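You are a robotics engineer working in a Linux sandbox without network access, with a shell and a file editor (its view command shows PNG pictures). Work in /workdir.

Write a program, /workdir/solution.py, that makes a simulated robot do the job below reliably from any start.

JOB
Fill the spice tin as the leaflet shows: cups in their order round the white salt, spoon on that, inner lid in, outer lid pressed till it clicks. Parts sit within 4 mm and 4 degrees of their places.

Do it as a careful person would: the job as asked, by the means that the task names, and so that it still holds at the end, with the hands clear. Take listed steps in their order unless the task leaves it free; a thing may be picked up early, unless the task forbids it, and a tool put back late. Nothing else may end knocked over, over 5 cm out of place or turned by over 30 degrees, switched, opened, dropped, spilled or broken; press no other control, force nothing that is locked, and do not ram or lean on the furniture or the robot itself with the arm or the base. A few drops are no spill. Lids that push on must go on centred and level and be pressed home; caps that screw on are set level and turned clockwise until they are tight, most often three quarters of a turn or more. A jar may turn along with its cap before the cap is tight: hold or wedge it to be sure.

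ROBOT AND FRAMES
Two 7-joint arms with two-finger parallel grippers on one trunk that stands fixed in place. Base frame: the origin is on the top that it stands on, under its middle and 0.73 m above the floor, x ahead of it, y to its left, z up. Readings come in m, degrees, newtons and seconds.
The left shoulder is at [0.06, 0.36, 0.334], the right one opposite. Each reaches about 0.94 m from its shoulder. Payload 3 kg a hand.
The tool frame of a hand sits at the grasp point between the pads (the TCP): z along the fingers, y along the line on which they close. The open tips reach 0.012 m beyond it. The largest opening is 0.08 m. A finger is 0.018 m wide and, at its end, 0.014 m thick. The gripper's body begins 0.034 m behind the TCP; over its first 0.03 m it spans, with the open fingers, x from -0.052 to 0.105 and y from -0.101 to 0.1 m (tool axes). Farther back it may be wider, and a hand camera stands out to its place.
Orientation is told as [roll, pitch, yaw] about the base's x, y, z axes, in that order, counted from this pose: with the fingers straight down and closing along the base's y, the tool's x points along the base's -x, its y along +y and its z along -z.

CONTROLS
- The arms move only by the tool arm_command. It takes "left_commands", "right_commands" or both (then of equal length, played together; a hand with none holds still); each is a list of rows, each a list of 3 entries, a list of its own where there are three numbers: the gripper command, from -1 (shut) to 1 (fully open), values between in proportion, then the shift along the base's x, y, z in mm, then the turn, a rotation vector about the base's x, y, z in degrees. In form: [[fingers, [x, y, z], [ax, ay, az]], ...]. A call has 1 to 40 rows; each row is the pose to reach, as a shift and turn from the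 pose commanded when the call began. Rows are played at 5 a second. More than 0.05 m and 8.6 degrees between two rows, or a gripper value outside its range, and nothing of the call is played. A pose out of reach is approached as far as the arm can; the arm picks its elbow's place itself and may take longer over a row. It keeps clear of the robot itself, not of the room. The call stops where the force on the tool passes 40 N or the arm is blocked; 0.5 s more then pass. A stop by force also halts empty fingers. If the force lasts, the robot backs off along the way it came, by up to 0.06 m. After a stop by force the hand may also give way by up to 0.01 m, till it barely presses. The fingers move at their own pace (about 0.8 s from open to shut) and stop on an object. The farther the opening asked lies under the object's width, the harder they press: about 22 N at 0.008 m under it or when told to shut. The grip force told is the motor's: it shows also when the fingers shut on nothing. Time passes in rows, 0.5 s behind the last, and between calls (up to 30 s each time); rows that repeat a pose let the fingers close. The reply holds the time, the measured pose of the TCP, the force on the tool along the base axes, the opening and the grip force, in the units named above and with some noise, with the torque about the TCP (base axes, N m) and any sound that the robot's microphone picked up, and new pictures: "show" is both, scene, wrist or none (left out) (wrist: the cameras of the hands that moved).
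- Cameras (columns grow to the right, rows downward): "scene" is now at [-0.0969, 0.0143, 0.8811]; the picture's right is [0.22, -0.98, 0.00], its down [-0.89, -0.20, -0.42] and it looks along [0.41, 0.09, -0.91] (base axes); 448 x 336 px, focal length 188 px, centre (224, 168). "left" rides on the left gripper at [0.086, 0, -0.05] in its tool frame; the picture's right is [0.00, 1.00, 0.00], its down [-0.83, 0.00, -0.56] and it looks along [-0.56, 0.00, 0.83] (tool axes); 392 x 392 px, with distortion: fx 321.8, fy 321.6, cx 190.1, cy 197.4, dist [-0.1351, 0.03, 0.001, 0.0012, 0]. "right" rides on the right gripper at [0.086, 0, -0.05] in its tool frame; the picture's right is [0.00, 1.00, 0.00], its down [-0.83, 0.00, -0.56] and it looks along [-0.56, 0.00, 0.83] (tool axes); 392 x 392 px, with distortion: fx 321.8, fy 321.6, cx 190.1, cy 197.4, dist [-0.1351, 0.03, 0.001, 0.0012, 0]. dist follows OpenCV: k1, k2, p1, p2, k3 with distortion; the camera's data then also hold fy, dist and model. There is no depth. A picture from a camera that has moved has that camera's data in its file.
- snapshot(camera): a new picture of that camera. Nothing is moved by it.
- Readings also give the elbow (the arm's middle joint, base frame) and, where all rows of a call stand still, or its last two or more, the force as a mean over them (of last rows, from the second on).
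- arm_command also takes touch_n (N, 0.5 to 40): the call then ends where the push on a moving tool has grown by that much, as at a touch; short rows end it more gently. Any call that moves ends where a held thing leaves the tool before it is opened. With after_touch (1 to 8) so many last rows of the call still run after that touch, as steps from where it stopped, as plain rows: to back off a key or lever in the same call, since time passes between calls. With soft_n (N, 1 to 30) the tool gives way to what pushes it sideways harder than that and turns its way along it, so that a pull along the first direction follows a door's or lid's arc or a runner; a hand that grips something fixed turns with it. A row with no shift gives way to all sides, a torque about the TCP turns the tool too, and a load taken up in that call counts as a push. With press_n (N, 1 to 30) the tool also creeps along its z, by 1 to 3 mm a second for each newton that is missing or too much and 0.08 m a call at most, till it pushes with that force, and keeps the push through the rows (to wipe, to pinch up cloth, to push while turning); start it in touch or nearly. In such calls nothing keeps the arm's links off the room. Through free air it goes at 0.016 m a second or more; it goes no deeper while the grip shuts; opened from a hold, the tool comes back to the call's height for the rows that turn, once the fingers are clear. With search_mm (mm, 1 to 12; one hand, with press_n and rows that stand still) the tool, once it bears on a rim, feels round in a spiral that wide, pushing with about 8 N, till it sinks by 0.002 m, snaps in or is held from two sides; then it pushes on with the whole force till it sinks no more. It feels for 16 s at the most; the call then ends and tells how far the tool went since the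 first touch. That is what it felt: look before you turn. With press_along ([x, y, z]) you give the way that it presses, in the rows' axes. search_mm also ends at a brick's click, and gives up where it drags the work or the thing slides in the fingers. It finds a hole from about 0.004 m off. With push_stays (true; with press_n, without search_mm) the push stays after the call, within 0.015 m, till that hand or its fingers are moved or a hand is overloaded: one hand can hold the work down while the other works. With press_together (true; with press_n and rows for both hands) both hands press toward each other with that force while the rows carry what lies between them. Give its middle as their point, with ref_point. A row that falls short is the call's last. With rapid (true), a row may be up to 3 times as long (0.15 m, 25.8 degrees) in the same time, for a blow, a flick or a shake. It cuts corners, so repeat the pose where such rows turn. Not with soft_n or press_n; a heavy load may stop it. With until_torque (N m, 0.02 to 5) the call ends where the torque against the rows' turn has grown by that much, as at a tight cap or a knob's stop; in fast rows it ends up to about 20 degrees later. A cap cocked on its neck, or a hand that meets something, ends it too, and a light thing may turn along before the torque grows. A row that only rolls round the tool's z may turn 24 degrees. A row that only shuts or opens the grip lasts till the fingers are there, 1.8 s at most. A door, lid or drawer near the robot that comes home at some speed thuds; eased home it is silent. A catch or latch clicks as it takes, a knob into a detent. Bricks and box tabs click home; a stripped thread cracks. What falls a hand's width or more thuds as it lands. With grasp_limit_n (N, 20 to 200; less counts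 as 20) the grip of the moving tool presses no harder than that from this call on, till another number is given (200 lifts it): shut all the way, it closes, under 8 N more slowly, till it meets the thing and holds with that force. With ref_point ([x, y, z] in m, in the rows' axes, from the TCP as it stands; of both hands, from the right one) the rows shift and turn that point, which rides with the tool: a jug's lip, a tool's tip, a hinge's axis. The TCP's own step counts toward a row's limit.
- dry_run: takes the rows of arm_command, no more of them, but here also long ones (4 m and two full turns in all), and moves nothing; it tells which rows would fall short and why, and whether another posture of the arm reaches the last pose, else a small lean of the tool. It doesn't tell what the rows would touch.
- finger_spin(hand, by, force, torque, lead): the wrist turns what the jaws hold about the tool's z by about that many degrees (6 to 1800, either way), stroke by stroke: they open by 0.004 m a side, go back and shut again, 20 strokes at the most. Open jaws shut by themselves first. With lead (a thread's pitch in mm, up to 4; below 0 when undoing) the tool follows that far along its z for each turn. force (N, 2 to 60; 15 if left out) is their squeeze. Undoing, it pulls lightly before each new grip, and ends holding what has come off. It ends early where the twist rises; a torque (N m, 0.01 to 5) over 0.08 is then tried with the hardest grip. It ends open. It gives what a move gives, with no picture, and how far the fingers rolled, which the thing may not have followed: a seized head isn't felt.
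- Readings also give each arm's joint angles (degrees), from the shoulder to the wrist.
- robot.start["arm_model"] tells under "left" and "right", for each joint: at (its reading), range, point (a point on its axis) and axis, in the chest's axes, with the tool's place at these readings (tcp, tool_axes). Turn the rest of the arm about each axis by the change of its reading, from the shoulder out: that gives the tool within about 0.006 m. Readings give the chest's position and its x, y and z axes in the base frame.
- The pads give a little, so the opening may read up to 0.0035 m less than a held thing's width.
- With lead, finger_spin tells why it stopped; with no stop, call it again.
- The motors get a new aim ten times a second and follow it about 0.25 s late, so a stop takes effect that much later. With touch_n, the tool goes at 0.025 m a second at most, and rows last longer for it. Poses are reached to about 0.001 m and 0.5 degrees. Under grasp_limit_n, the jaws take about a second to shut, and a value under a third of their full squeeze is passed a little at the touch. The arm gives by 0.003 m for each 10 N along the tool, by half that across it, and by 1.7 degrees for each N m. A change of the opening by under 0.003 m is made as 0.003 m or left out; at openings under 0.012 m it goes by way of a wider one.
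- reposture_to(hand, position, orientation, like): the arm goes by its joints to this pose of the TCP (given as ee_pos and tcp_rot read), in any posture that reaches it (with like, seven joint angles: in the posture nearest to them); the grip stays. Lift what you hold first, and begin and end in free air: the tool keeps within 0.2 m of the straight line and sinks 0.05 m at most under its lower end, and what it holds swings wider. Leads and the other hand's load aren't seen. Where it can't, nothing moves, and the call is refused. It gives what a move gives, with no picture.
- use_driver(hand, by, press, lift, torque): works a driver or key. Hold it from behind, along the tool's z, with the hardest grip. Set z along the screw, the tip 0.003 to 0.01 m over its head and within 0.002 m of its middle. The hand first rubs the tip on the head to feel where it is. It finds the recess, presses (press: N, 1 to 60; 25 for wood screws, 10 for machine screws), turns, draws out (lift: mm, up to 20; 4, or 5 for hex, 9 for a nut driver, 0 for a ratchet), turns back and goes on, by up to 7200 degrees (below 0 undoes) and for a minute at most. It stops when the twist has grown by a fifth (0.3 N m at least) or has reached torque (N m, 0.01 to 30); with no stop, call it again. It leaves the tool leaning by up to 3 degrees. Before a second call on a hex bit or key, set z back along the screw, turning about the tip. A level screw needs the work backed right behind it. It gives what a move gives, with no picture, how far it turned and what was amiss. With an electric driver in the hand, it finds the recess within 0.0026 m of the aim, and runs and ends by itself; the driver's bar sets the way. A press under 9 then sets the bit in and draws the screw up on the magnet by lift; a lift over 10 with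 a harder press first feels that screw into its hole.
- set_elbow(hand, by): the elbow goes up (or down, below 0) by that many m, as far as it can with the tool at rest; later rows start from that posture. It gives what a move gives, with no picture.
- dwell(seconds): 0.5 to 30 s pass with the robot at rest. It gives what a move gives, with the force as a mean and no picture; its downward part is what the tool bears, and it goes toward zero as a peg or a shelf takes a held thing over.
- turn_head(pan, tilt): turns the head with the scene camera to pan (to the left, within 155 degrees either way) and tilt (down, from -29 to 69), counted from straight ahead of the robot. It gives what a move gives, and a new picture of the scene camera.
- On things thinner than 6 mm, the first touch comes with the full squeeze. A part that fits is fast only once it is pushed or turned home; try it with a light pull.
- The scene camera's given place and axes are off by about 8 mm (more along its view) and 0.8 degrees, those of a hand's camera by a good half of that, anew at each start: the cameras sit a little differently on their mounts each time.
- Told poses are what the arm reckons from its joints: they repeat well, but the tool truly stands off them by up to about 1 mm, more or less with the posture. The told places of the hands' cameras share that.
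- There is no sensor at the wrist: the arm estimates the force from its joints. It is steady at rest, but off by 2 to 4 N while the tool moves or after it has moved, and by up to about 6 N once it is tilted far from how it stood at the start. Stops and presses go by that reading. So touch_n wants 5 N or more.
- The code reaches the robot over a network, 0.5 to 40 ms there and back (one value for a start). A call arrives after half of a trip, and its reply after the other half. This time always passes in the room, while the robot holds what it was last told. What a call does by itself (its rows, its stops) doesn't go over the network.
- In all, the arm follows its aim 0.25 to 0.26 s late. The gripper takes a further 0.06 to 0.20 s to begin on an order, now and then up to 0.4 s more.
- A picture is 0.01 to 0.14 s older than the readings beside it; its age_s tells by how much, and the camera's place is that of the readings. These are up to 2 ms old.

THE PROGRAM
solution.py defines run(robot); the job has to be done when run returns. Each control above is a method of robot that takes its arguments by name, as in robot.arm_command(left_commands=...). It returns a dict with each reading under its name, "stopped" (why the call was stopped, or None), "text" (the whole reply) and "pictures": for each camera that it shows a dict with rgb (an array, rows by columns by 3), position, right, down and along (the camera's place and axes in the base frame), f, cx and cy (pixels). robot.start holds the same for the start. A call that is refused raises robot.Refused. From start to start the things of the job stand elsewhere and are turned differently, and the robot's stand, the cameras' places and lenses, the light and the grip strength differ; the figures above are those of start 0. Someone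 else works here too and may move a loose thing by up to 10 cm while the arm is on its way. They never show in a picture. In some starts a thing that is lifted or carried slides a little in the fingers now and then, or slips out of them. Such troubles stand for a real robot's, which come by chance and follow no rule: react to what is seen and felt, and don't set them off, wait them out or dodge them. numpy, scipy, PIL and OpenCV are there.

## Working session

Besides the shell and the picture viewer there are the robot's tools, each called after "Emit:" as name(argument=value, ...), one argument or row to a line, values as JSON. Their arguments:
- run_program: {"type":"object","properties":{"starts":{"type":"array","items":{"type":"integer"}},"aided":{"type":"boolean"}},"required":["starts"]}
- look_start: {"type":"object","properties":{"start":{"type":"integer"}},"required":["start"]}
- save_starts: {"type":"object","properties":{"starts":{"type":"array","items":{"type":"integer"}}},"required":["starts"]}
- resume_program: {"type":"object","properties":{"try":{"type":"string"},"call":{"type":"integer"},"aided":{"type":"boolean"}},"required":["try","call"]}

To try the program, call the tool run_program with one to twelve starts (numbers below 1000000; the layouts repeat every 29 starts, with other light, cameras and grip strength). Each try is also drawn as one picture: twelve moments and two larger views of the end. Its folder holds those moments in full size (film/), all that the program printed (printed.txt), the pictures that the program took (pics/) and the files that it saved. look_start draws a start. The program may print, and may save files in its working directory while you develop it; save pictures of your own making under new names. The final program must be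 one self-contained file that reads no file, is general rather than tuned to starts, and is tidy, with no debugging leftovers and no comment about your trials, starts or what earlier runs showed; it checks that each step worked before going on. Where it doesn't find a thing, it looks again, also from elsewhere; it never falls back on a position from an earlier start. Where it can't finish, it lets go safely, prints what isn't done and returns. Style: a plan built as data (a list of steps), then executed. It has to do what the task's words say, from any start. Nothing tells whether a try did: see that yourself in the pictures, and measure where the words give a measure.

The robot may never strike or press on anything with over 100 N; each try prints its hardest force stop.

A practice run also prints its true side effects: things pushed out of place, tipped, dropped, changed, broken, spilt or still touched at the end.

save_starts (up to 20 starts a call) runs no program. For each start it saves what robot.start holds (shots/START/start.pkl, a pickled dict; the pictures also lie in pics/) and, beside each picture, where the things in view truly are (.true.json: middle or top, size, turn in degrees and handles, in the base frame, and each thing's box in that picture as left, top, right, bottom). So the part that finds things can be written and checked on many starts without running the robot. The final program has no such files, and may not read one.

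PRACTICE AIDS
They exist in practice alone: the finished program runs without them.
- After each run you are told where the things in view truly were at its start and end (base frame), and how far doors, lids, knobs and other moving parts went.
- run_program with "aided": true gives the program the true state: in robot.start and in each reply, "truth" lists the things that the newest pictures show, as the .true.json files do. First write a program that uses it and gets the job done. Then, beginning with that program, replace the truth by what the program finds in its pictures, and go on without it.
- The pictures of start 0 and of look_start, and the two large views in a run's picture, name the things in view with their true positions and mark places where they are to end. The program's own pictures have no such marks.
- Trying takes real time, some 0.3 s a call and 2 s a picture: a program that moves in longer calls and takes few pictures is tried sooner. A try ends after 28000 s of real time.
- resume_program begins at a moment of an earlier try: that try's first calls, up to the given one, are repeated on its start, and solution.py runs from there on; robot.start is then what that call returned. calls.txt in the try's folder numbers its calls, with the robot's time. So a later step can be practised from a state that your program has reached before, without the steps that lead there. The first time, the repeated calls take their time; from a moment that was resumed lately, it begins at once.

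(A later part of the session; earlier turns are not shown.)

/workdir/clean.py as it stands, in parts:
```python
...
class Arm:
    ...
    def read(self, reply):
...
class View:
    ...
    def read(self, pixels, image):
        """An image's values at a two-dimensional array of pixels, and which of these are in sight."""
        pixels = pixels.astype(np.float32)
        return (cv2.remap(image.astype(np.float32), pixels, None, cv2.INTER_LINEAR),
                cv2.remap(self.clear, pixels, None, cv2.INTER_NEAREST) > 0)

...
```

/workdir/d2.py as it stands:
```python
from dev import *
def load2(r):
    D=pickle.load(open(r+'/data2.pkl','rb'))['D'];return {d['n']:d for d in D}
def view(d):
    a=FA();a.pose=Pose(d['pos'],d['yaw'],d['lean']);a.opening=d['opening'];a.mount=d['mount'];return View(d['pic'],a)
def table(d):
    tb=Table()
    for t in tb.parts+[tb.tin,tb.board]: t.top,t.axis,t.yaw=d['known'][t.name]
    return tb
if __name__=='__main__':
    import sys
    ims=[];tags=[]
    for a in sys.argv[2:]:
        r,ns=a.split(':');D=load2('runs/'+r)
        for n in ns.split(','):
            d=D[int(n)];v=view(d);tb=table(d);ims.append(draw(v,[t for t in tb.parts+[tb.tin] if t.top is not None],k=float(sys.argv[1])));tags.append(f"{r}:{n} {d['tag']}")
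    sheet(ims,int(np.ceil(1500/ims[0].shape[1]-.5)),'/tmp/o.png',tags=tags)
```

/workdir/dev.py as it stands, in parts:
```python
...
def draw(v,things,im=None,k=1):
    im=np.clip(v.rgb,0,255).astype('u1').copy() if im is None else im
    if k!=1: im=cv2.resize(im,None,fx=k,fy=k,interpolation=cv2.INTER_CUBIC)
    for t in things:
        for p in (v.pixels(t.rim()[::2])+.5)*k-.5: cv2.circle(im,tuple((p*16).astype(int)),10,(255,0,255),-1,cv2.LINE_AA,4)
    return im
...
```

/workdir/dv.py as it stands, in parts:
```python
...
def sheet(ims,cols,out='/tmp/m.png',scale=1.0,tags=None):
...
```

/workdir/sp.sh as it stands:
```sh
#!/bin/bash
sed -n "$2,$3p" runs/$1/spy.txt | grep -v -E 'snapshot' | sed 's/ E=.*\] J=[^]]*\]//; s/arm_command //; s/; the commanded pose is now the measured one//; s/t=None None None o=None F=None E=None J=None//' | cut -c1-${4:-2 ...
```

```bash
cd /workdir && sed -n 62,108p runs/044_start77/log.txt; ./sp.sh 044_start77 282 392 200 | head -70; python3 d2.py 1.3 044_start74:426,432,442,448,458,468
```

```text
243   sight cumin [501.6, 337.6, 50.0] t0@0 [-0.6 -0.5  0. ]
252   down -0.3 o 0.0189
259   inspect salt[1.3 1.1] turm[-0.6  0.9] nige[-0.2  1.2] chil[-0.7  0.3] fenn[1.3 1.7] rock[1.2 0.4] cumi[-0.3 -0.9]
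261 TAKE spoon left yaw 0 lean 27 size (0.038, 0.047)
263   sight spoon [247.0, 324.0, 30.0] t0@0 yaw 89.0 [-2.3 -1.   0. ]
265   sight spoon [246.0, 323.6, 30.0] t0@0 yaw 87.9 [-1.  -0.4  0. ]
272   down -0.0 o 0.0429
277   sight spoon [393.6, 268.7, 22.0] t0@0 yaw 75.6 [0.2 1.  0. ]
279 TAKE spoon left yaw -104 lean 0 size (0.004, 0.0095)
281   sight spoon [394.1, 268.9, 22.0] t0@0 yaw 76.2 [0.5 0.2 0. ]
283   sight spoon [394.0, 269.9, 22.0] t0@0 yaw 76.1 [-0.1  0.9  0. ]
293   down 0.9 o 0.0072
300   inspect spoo[1.3 6.3]90.3 NOT DONE
302 TAKE spoon left yaw -90 lean 0 size (0.004, 0.0095)
304   sight spoon [441.2, -2.1, 46.0] t0@0 yaw 90.9 [-0.3 -0.6  0. ]
306   sight spoon [440.8, -1.5, 46.0] t0@0 yaw 90.2 [-0.4  0.6  0. ]
330   down 0.2 o 0.0072
337   inspect spoo[0.3 0.6]89.5
339 TAKE inner lid left yaw -56 lean 0 size (0.017, 0.025)
341   sight inner lid [433.6, -194.6, 33.0] t0@0 [-1.4  0.3  0. ]
343   sight inner lid [433.3, -194.7, 33.0] t0@0 [-0.3 -0.1  0. ]
351   down 11.6 o 0.0207
354   down 11.6 o 0.0207
357   down 11.5 o 0.0207
360   down 11.5 o 0.0207
363   down 11.5 o 0.0207
366   down 11.3 o 0.0207
369   down 11.4 o 0.0207
372   down 11.4 o 0.0207
375   down 11.3 o 0.0207
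378   down 11.3 o 0.0207
381   down 11.2 o 0.0207
384   down 11.2 o 0.0207
387   down 11.3 o 0.0207
387 TROUBLE the inner lid does not go down into its place
394 SURVEY
431   tin left [440.4, -8.8, 82.0] t0@0 [-2.3 -6.8 -4.5 -0.7  0.2 -0.4]
434     board [350.9, -2.2, 12.0] t0@0
434     tin [440.4, -8.8, 82.0] t0@0
434     salt [441.7, -7.7, 54.0] t0@0
434     turmeric [496.2, -7.9, 54.0] t0@0
434     nigella [468.4, -56.6, 54.0] t0@0
434     chilli [411.4, -57.4, 54.0] t0@0
434     fennel [385.2, -7.2, 54.0] t0@0
434     rock salt [413.3, 40.5, 54.0] t0@0
434     cumin [468.4, 39.2, 54.0] t0@0
434     spoon [440.7, -8.2, 46.0] t0@0 yaw 89.5
282 left {'touch_n': 6} t=486.0 [0.3931, 0.2626, 0.0661] [0.1, 0.2, -103.8] o=0.0249 F=[0.8, -1.2, 0.5] 
284 left {'touch_n': 6} t=490.8 [0.3925, 0.264, 0.0255] [0.1, 0.2, -103.8] o=0.0249 F=[1.6, 1.2, -0.5] 
285 left {} t=492.5 [0.3925, 0.264, 0.0255] [0.1, 0.2, -103.8] o=0.0072 F=[1.7, 1.4, -0.5] 
286 left {} t=493.2 [0.3925, 0.264, 0.0255] [0.1, 0.2, -103.8] o=0.0072 F=[1.5, 1.4, -0.4] 
287 left {} t=494.5 [0.3923, 0.2638, 0.0858] [0.1, 0.2, -103.9] o=0.0072 F=[-0.1, 1.0, -1.2] 
288 left {} t=498.1 [0.4411, -0.0122, 0.112] [0.0, 0.1, -90.4] o=0.0072 F=[1.4, 1.5, -0.2] 
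290 left {} t=498.8 [0.4411, -0.0121, 0.112] [0.0, 0.1, -89.9] o=0.0072 F=[1.2, 1.1, -0.6] 
291 left {'touch_n': 6} t=505.1 [0.4414, -0.0122, 0.0598] [0.0, 0.2, -89.9] o=0.0072 F=[0.6, 1.9, 1.0] stopped in row 29 (left hand): the force on the tool changed by as much as was asked; the command
292 left {'touch_n': 6} t=506.2 [0.4413, -0.0121, 0.0545] [0.0, 0.1, -89.9] o=0.0072 F=[0.8, 0.6, 2.2] 
293 left {'touch_n': 6} t=508.5 [0.4412, -0.0121, 0.0504] [0.5, 0.2, -89.9] o=0.0072 F=[1.4, -0.3, 1.9] stopped in row 9 (left hand): the force on the tool changed by as much as was asked; the command
294 left {} t=510.0 [0.4412, -0.012, 0.0503] [0.5, 0.2, -89.9] o=0.0111 F=[1.3, -0.4, 0.9] 
295 left {} t=510.7 [0.4412, -0.0121, 0.0504] [0.5, 0.2, -89.9] o=0.0111 F=[1.3, -0.5, 0.8] 
296 left {} t=512.0 [0.4405, -0.0114, 0.0628] [0.5, 0.3, -89.8] o=0.0111 F=[0.9, 0.4, -1.0] 
297 left {} t=513.1 [0.4398, -0.0119, 0.1363] [0.5, 0.2, -89.9] o=0.0111 F=[1.0, 2.4, -1.3] 
298 dry_run left {}  every row is in reach
299 left {} t=517.0 [0.4647, -0.0319, 0.1922] [-0.3, 34.1, -44.0] o=0.0801 F=[-1.3, 1.3, -0.2] 
301 left {} t=519.5 [0.4409, -0.0013, 0.1999] [0.0, 0.3, -43.6] o=0.0801 F=[1.1, 0.7, 0.3] 
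302 dry_run left {}  every row is in reach
303 left {} t=523.0 [0.4414, -0.0074, 0.1351] [-0.2, 0.3, -89.5] o=0.0114 F=[-0.1, 1.6, 0.1] 
305 left {'touch_n': 6} t=525.6 [0.4411, -0.008, 0.0898] [-0.3, 0.3, -89.0] o=0.0114 F=[2.0, 1.9, 1.3] 
307 left {'touch_n': 6} t=530.3 [0.4413, -0.0077, 0.0584] [-0.2, 0.3, -89.5] o=0.0114 F=[1.5, 1.3, 2.2] stopped in row 20 (left hand): the force on the tool changed by as much as was asked; the comman
308 left {'touch_n': 6} t=531.5 [0.4411, -0.0077, 0.0584] [-0.2, 0.3, -90.0] o=0.0114 F=[-0.2, 0.6, 2.7] stopped in row 3 (left hand): the force on the tool changed by as much as was asked; the comman
309 left {} t=532.4 [0.4408, -0.0077, 0.0622] [-0.2, -0.2, -90.0] o=0.0114 F=[0.4, 0.6, 1.6] 
310 left {'touch_n': 6} t=534.0 [0.4422, -0.0082, 0.0583] [-0.2, -0.2, -90.0] o=0.0114 F=[0.2, 1.5, 0.2] stopped in row 5 (left hand): the force on the tool changed by as much as was asked; the comman
311 left {'touch_n': 6} t=535.2 [0.4413, -0.0084, 0.0585] [0.1, -0.2, -89.7] o=0.0117 F=[0.7, 1.8, 1.7] stopped in row 3 (left hand): the force on the tool changed by as much as was asked; the command
312 left {} t=536.1 [0.4413, -0.0061, 0.062] [0.2, -0.2, -89.6] o=0.0114 F=[1.0, 1.3, -1.5] 
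313 left {'touch_n': 6} t=537.5 [0.4416, -0.0063, 0.0584] [0.2, -0.2, -89.6] o=0.0114 F=[-0.3, 0.8, 1.9] stopped in row 4 (left hand): the force on the tool changed by as much as was asked; the comman
314 left {'touch_n': 6} t=538.6 [0.4419, -0.0063, 0.0584] [0.2, -0.1, -89.6] o=0.0114 F=[-0.4, 0.7, 1.9] stopped in row 3 (left hand): the force on the tool changed by as much as was asked; the comman
315 left {} t=539.6 [0.4395, -0.0074, 0.062] [-0.3, 0.2, -90.1] o=0.0114 F=[0.7, -0.5, 1.4] 
316 left {'touch_n': 6} t=541.0 [0.4398, -0.0074, 0.0585] [-0.3, 0.3, -90.1] o=0.0114 F=[0.5, 1.8, 0.3] stopped in row 4 (left hand): the force on the tool changed by as much as was asked; the command
317 left {'touch_n': 6} t=542.2 [0.4397, -0.0075, 0.0584] [-0.1, 0.2, -90.1] o=0.0114 F=[-0.8, 1.0, 0.4] stopped in row 4 (left hand): the force on the tool changed by as much as was asked; the comman
318 left {} t=543.1 [0.4396, -0.0076, 0.0615] [-0.1, -0.3, -89.6] o=0.0114 F=[0.5, 2.0, -0.1] 
319 left {'touch_n': 6} t=544.7 [0.4402, -0.008, 0.0585] [-0.1, -0.3, -89.6] o=0.0114 F=[1.0, 2.0, 0.4] stopped in row 5 (left hand): the force on the tool changed by as much as was asked; the command
320 left {'touch_n': 6} t=545.9 [0.4399, -0.0073, 0.0585] [0.1, -0.3, -89.6] o=0.0114 F=[0.7, 2.5, 1.2] stopped in row 3 (left hand): the force on the tool changed by as much as was asked; the command
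321 left {} t=546.8 [0.4402, -0.0094, 0.0624] [0.0, 0.2, -89.6] o=0.0114 F=[1.0, 2.0, -1.2] 
322 left {'touch_n': 6} t=548.7 [0.4403, -0.0088, 0.0492] [0.0, 0.2, -89.6] o=0.0114 F=[0.8, 1.1, 1.8] 
323 left {} t=550.4 [0.4404, -0.0088, 0.0493] [0.0, 0.2, -89.6] o=0.0072 F=[0.8, 1.3, 1.9] 
324 left {} t=551.1 [0.4403, -0.0088, 0.0493] [0.0, 0.2, -89.6] o=0.0072 F=[0.7, 1.2, 1.7] 
325 left {} t=552.5 [0.4407, -0.0084, 0.1097] [0.0, 0.2, -89.6] o=0.0072 F=[0.1, 0.3, -1.5] 
326 left {} t=553.6 [0.4411, -0.0123, 0.1117] [0.0, 0.2, -90.1] o=0.0072 F=[1.3, 2.0, -0.7] 
328 left {} t=554.3 [0.4411, -0.0132, 0.1118] [0.0, 0.2, -90.1] o=0.0072 F=[1.1, 2.0, -1.6] 
329 left {'touch_n': 6} t=560.6 [0.4409, -0.0136, 0.0539] [0.0, 0.2, -90.1] o=0.0072 F=[1.0, 1.3, 1.0] 
330 left {'touch_n': 6} t=562.9 [0.441, -0.0135, 0.0495] [0.0, 0.2, -90.1] o=0.0072 F=[2.1, 0.2, 3.7] stopped in row 9 (left hand): the force on the tool changed by as much as was asked; the commanded
331 left {} t=564.8 [0.441, -0.0134, 0.0494] [0.0, 0.3, -89.7] o=0.0117 F=[1.7, -0.3, 2.1] 
332 left {} t=565.5 [0.441, -0.0134, 0.0494] [0.0, 0.3, -89.7] o=0.0117 F=[1.7, -0.2, 2.2] 
333 left {} t=566.8 [0.4408, -0.0137, 0.0611] [0.0, 0.3, -89.7] o=0.0117 F=[1.6, 0.8, -1.7] 
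334 left {} t=567.9 [0.4404, -0.0131, 0.1343] [0.0, 0.3, -89.7] o=0.0117 F=[1.4, 0.6, -0.5] 
335 dry_run left {}  every row is in reach
336 left {} t=571.9 [0.4648, -0.032, 0.1916] [0.1, 34.2, -43.9] o=0.0801 F=[-0.8, 1.8, -3.4] 
338 left {} t=574.8 [0.3952, -0.1375, 0.2007] [0.2, 0.1, -55.5] o=0.0801 F=[1.9, 1.2, -1.5] 
339 dry_run left {}  every row is in reach
340 left {} t=576.9 [0.435, -0.1956, 0.1151] [0.1, 0.3, -55.5] o=0.042 F=[0.7, 2.7, 1.6] 
342 left {'touch_n': 6} t=578.7 [0.4333, -0.1946, 0.0871] [0.1, 0.3, -55.5] o=0.042 F=[0.3, -0.6, 1.4] 
344 left {'touch_n': 6} t=585.1 [0.4331, -0.1949, 0.0296] [0.1, 0.3, -55.5] o=0.042 F=[0.5, 0.1, 1.3] 
345 left {} t=586.8 [0.4331, -0.1948, 0.0295] [0.0, 0.3, -55.5] o=0.0213 F=[0.6, 0.2, 1.2] 
346 left {} t=587.5 [0.4331, -0.1948, 0.0295] [0.0, 0.3, -55.5] o=0.0213 F=[0.8, -0.2, 1.1] 
347 left {} t=588.8 [0.4325, -0.1943, 0.0889] [0.1, 0.3, -55.5] o=0.0213 F=[1.5, -1.1, -2.4] 
348 left {} t=592.2 [0.4399, -0.0075, 0.1149] [-0.1, 0.6, -43.9] o=0.0207 F=[1.2, -0.7, -0.5] 
349 left {} t=592.9 [0.4399, -0.0077, 0.1153] [-0.1, 0.6, -43.9] o=0.0207 F=[1.7, -0.5, -0.5] 
350 left {'touch_n': 6} t=597.3 [0.4399, -0.008, 0.0831] [-0.1, 0.5, -43.9] o=0.0207 F=[1.4, 0.9, 0.9] stopped in row 19 (left hand): the force on the tool changed by as much as was asked; the command
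351 left {'touch_n': 6} t=598.5 [0.4402, -0.0083, 0.0831] [-0.1, 0.5, -43.9] o=0.0207 F=[0.9, 0.9, 1.4] stopped in row 3 (left hand): the force on the tool changed by as much as was asked; the command
352 left {} t=599.4 [0.4413, -0.0078, 0.0866] [0.3, 0.3, -43.9] o=0.0207 F=[-0.4, 0.7, -1.0] 
353 left {'touch_n': 6} t=600.8 [0.4416, -0.0078, 0.0831] [0.2, 0.2, -43.9] o=0.0207 F=[0.6, 2.1, 2.3] stopped in row 5 (left hand): the force on the tool changed by as much as was asked; the commande
354 left {'touch_n': 6} t=601.9 [0.4411, -0.008, 0.0831] [0.2, 0.2, -44.0] o=0.0207 F=[1.1, 1.0, 2.8] stopped in row 3 (left hand): the force on the tool changed by as much as was asked; the commanded
355 left {} t=602.8 [0.4406, -0.0061, 0.0873] [-0.2, 0.6, -44.0] o=0.0207 F=[1.1, 0.2, -1.3] 
356 left {'touch_n': 6} t=604.3 [0.441, -0.0064, 0.0831] [0.0, 0.4, -43.9] o=0.0207 F=[0.7, 1.7, -0.5] stopped in row 5 (left hand): the force on the tool changed by as much as was asked; the commande
357 left {'touch_n': 6} t=605.4 [0.4411, -0.0066, 0.083] [0.0, 0.4, -43.9] o=0.0207 F=[1.4, 1.6, -1.0] stopped in row 3 (left hand): the force on the tool changed by as much as was asked; the commande
358 left {} t=606.3 [0.4394, -0.0064, 0.0871] [0.0, 0.4, -44.4] o=0.0207 F=[1.6, 0.8, -1.4] 
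359 left {'touch_n': 6} t=607.8 [0.4396, -0.0068, 0.083] [0.0, 0.4, -44.4] o=0.0207 F=[1.5, 1.3, -0.4] stopped in row 5 (left hand): the force on the tool changed by as much as was asked; the commande
360 left {'touch_n': 6} t=609.0 [0.4399, -0.0071, 0.083] [0.0, 0.5, -44.4] o=0.0207 F=[0.8, 1.0, -0.1] stopped in row 4 (left hand): the force on the tool changed by as much as was asked; the commande
```

View /tmp/o.png

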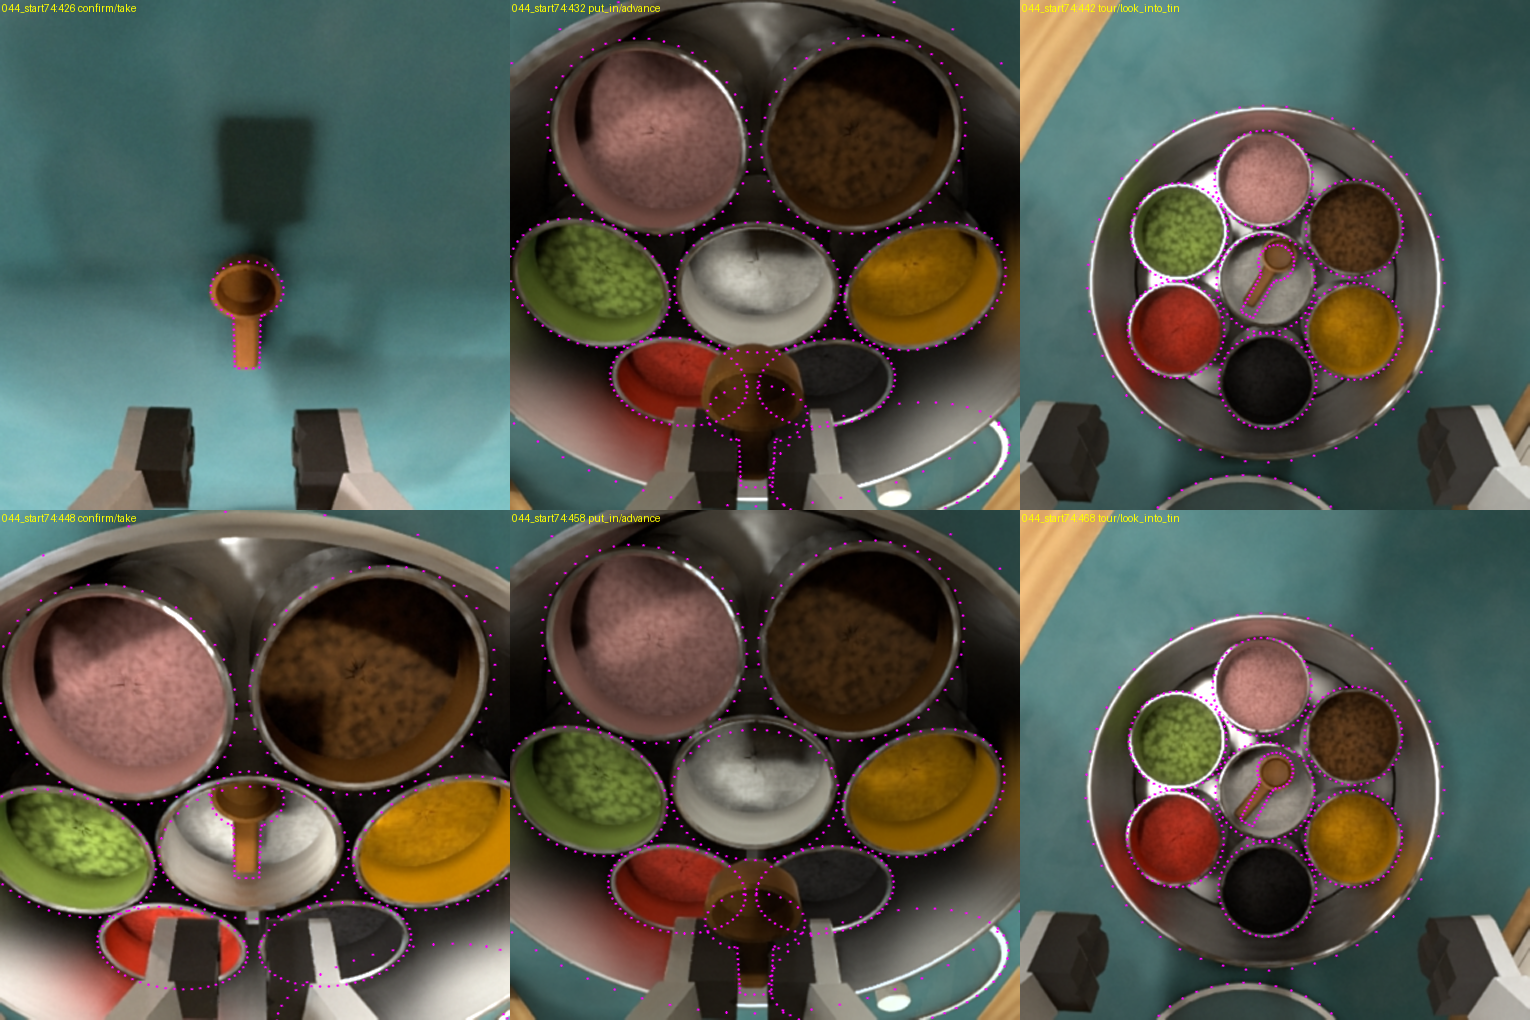

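```bash
cd /workdir && cat dev.py | head -60; cat > h1.py <<'E'
from d2 import *
import glob,re,sys
ims=[];tags=[]
for r in sorted(glob.glob('runs/039_start*')+glob.glob('runs/044_start*')):
    D=load2(r);L=open(r+'/log.txt').read().split('\n')
    for l in L:
        if 'inspect spoo' in l:
            n=int(l.split()[0]);res=l.split('spoo')[1][:22]
            c=[k for k in D if k<n and D[k]['tag'].startswith('put_in')]
            d=D[max(c)];v=view(d);tb=table(d)
            im=draw(v,[tb.spoon],k=3)
            ims.append(im[230*3:392*3,130*3:250*3]);tags.append(f"{r.split('start')[1]}:{max(c)} {res}")
sheet(ims[:12],4,'/tmp/o.png',tags=tags[:12]);sheet(ims[12:],5,'/tmp/o2.png',tags=tags[12:])
E
python3 h1.py
```

```text
import pickle;exec(open('src/0_head.py').read());exec(open('src/a_motion.py').read());exec(open('src/b_vision.py').read());exec(open('src/c_plan.py').read());exec(open('src/d_table.py').read())
from dv import sheet
np.set_printoptions(precision=2,suppress=True,linewidth=160)
class FA:
    def __init__(s): s.mount=np.zeros(6)
def load(f):
    X=pickle.load(open(f,'rb'));A={'left':FA(),'right':FA()}
    for d in X['D']:
        a=A[d['hand']];a.pose=Pose(d['pos'],d['yaw'],d['lean']);a.opening=d['opening'];d['view']=View(d['pic'],a)
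    m=os.path.dirname(f)+'/mount.pkl'
    if os.path.exists(m) and CAL:
        for h,v in pickle.load(open(m,'rb')).items(): A[h].mount=v
    return X,A
def draw(v,things,im=None,k=1):
    im=np.clip(v.rgb,0,255).astype('u1').copy() if im is None else im
    if k!=1: im=cv2.resize(im,None,fx=k,fy=k,interpolation=cv2.INTER_CUBIC)
    for t in things:
        for p in (v.pixels(t.rim()[::2])+.5)*k-.5: cv2.circle(im,tuple((p*16).astype(int)),10,(255,0,255),-1,cv2.LINE_AA,4)
    return im
SH={'tin':TIN,'spoon':SPOON,'inner lid':INNER_LID,'outer lid':OUTER_LID}
NAMES={'tin':'spice tin','spoon':'spice spoon','inner lid':'inner lid','outer lid':'glass-topped lid'}
def true(T,name,board=None):
    t=T.get(NAMES.get(name,name+' cup'))
    if not t: return None
    c=np.array(t['centre']);ax=UP;sh=SH.get(name,CUP)
    if t['tilt']>3 and board is not None: ax=turn(lean_towards(180 if c[0]<0.175 else 90*np.sign(c[1]-board[1]),t['tilt']))@UP
    th=Thing(name,sh,c+ax*sh.height/2,ax,t['yaw']+180 if name=='spoon' else 0);th.tilt=t['tilt'];return th
import glob,os,time
RUNS=[os.path.dirname(p) for p in sorted(glob.glob('runs/02[2-9]_start*/data.pkl')+glob.glob('runs/03*_start*/data.pkl')) if '026_start40' not in p and '023' not in p and '024' not in p]
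def T0(X):
    s=[d for d in X['D'] if d['tag']=='survey'][:6];return s,s[-1]['truth']
EPS=0.004;CAL=True
```

View /tmp/o2.png

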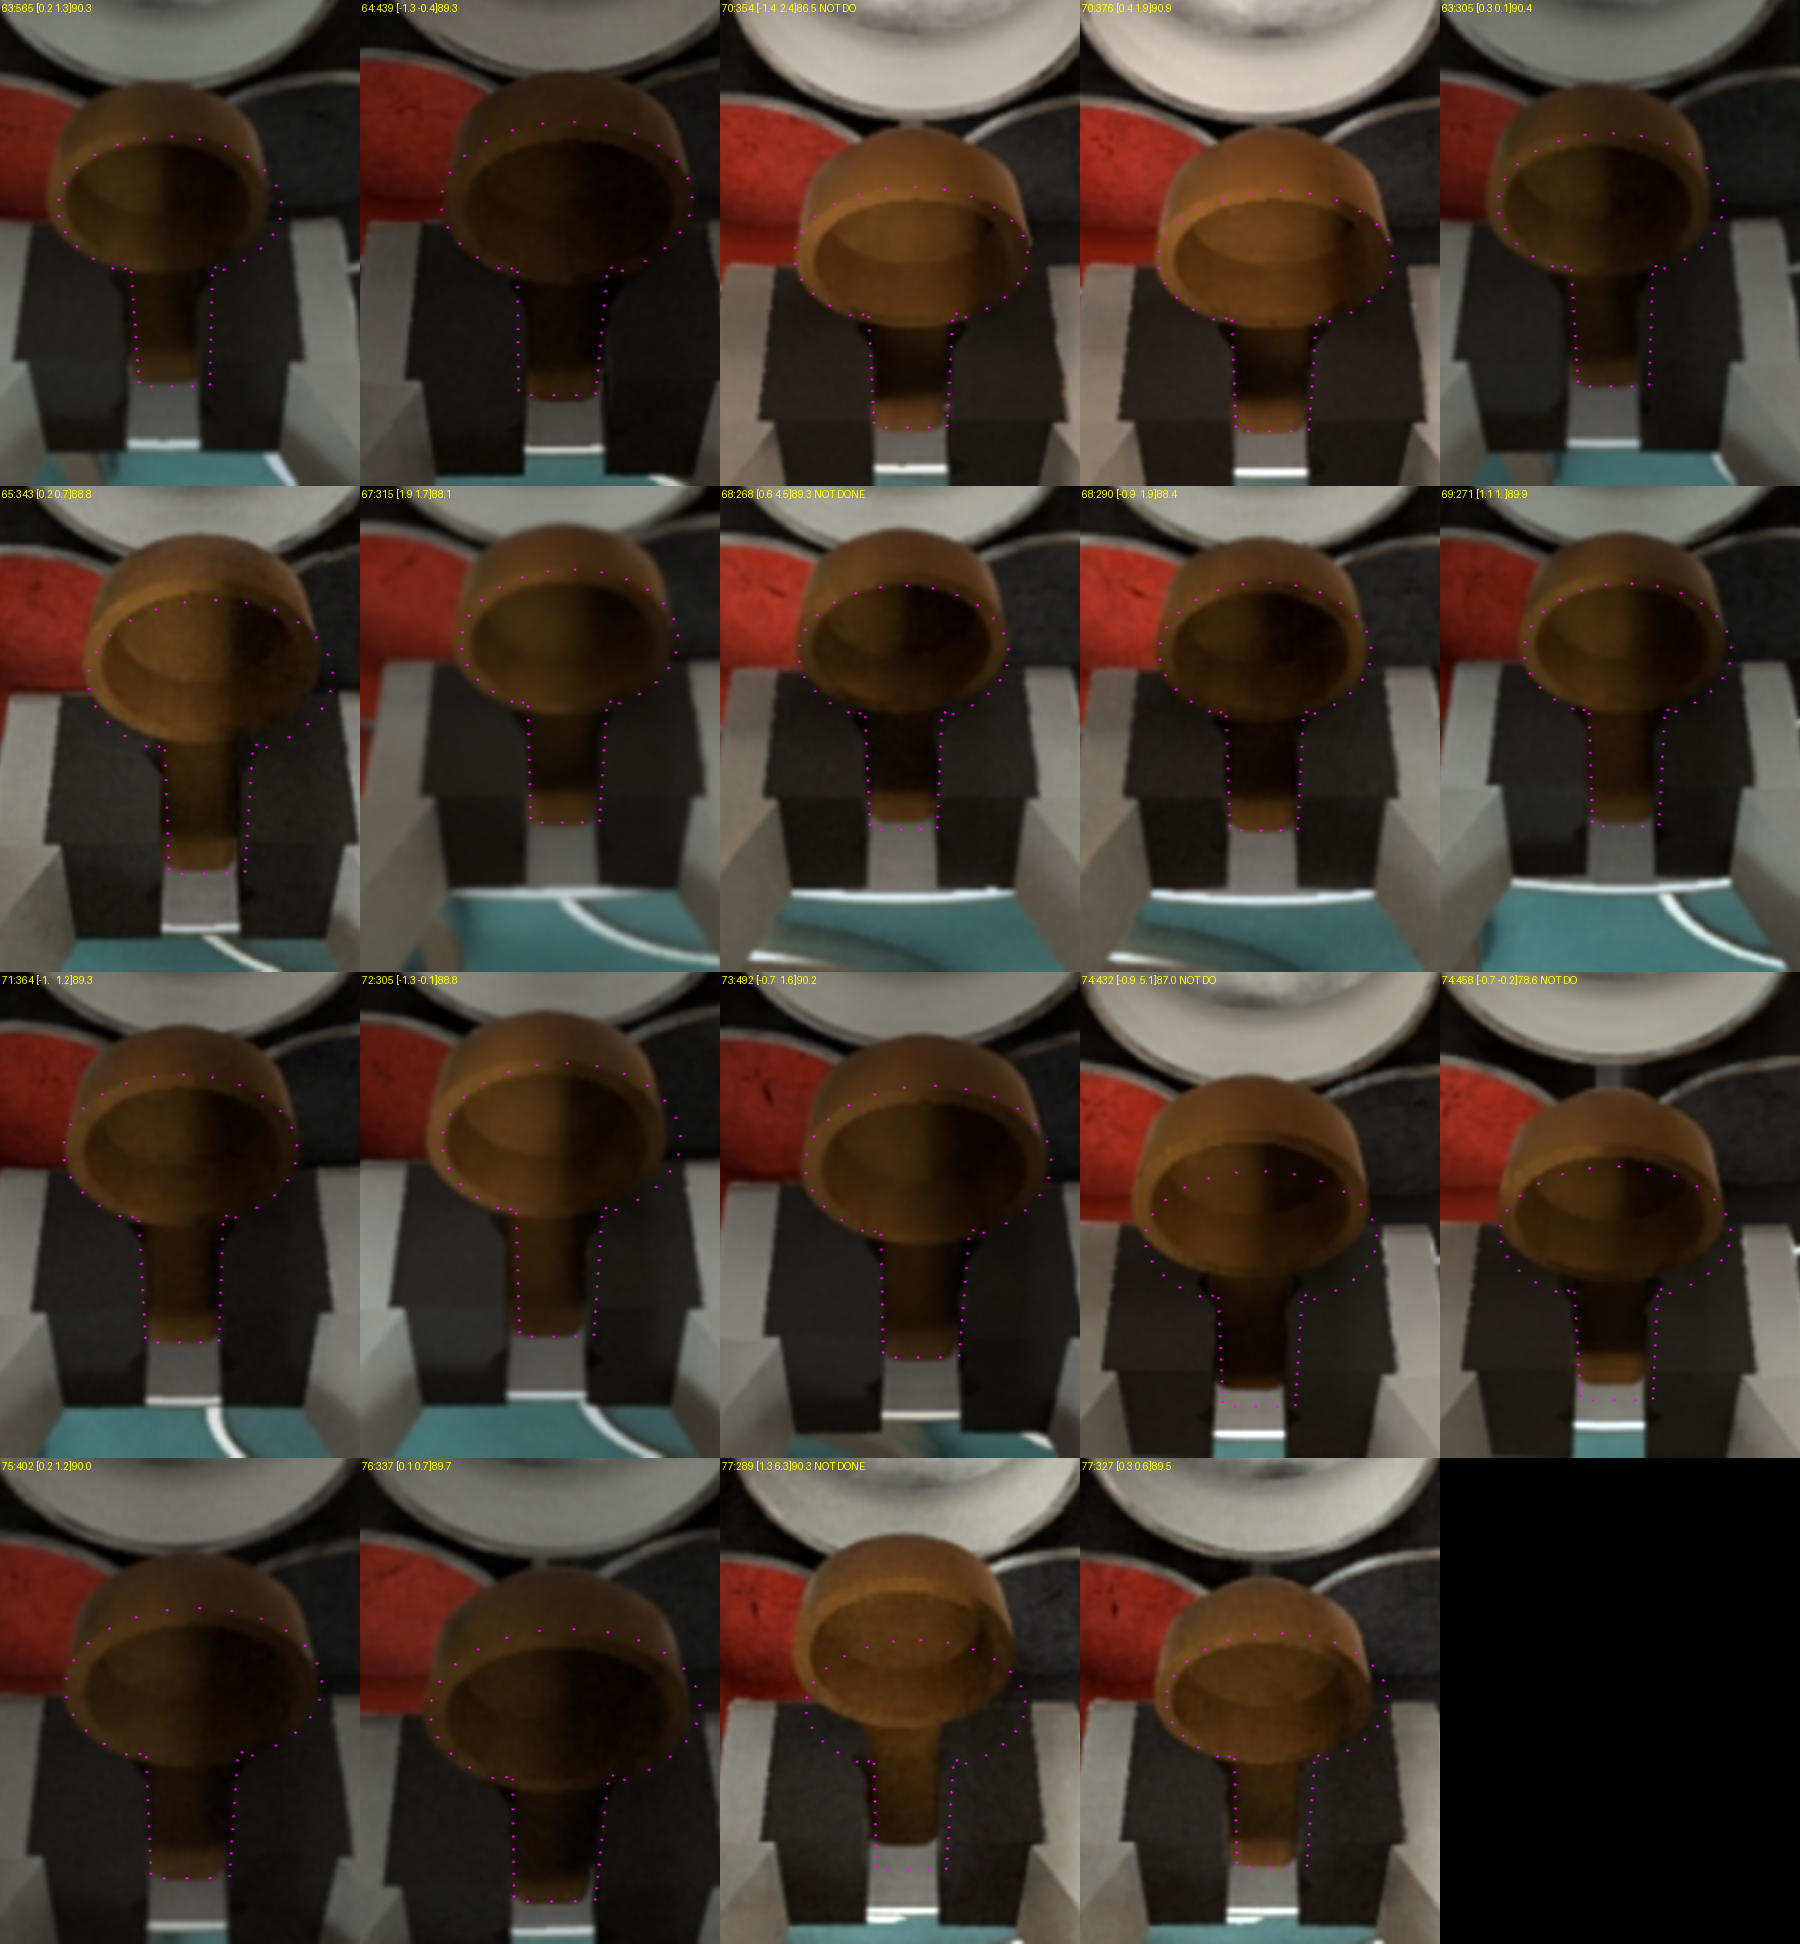

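```bash
cd /workdir && grep -n "inspect salt" runs/044_start68/log.txt | tail -1; ./sp.sh 044_start68 263 279 200; python3 d2.py 1.9 044_start68:238,268,278,290; grep "inspect salt" runs/044_start77/log.txt | tail -1
```

```text
59:238   inspect salt[0.2 0.5] turm[-0.1  1.8] nige[-0.1  1.4] chil[0.4 0.8] fenn[1.  1.4] rock[0.2 0.8] cumi[-0.6  0.9]
263 left {'touch_n': 6} t=476.9 [0.3247, 0.114, 0.0263] [-0.1, -0.1, -85.5] o=0.0248 F=[0.5, -2.2, 0.4] 
264 left {} t=478.4 [0.3247, 0.114, 0.0264] [-0.1, -0.1, -85.5] o=0.007 F=[0.6, -2.2, 0.8] 
265 left {} t=479.2 [0.3247, 0.114, 0.0264] [-0.1, -0.1, -85.5] o=0.007 F=[0.6, -2.3, 0.8] 
266 left {} t=480.5 [0.3241, 0.1136, 0.0869] [-0.1, -0.1, -85.5] o=0.007 F=[-0.9, -0.2, -1.6] 
267 left {} t=483.9 [0.311, -0.111, 0.1123] [-0.1, 0.2, -90.2] o=0.007 F=[0.1, -1.2, 0.4] 
269 left {} t=484.7 [0.3111, -0.1108, 0.1124] [-0.2, -0.2, -90.5] o=0.007 F=[0.1, -0.9, -0.3] 
270 left {'touch_n': 6} t=491.1 [0.3108, -0.1102, 0.0551] [-0.1, -0.1, -90.5] o=0.007 F=[1.2, -1.9, 0.9] 
271 left {'touch_n': 6} t=493.5 [0.3111, -0.1104, 0.0504] [-0.1, -0.1, -90.5] o=0.007 F=[0.9, -2.0, 2.1] stopped in row 9 (left hand): the force on the tool changed by as much as was asked; the comman
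272 left {} t=495.0 [0.3111, -0.1104, 0.0504] [-0.2, -0.1, -90.5] o=0.0111 F=[1.1, -2.2, 1.4] 
273 left {} t=495.8 [0.3111, -0.1104, 0.0504] [-0.1, -0.1, -90.5] o=0.0111 F=[1.3, -2.2, 1.3] 
274 left {} t=497.1 [0.3107, -0.1104, 0.0625] [-0.1, -0.1, -90.5] o=0.0111 F=[0.6, -1.6, -0.9] 
275 left {} t=498.3 [0.3107, -0.1101, 0.1352] [-0.1, -0.1, -90.5] o=0.0111 F=[0.9, -1.1, -0.2] 
276 dry_run left {}  every row is in reach
277 left {} t=501.6 [0.3269, -0.1373, 0.1917] [-0.2, 34.1, -61.9] o=0.08 F=[-0.9, -0.2, -0.8] 
279 left {} t=504.2 [0.3102, -0.1017, 0.1999] [-0.1, -0.2, -61.5] o=0.08 F=[0.8, -2.3, 0.8] 
259   inspect salt[1.3 1.1] turm[-0.6  0.9] nige[-0.2  1.2] chil[-0.7  0.3] fenn[1.3 1.7] rock[1.2 0.4] cumi[-0.3 -0.9]
```

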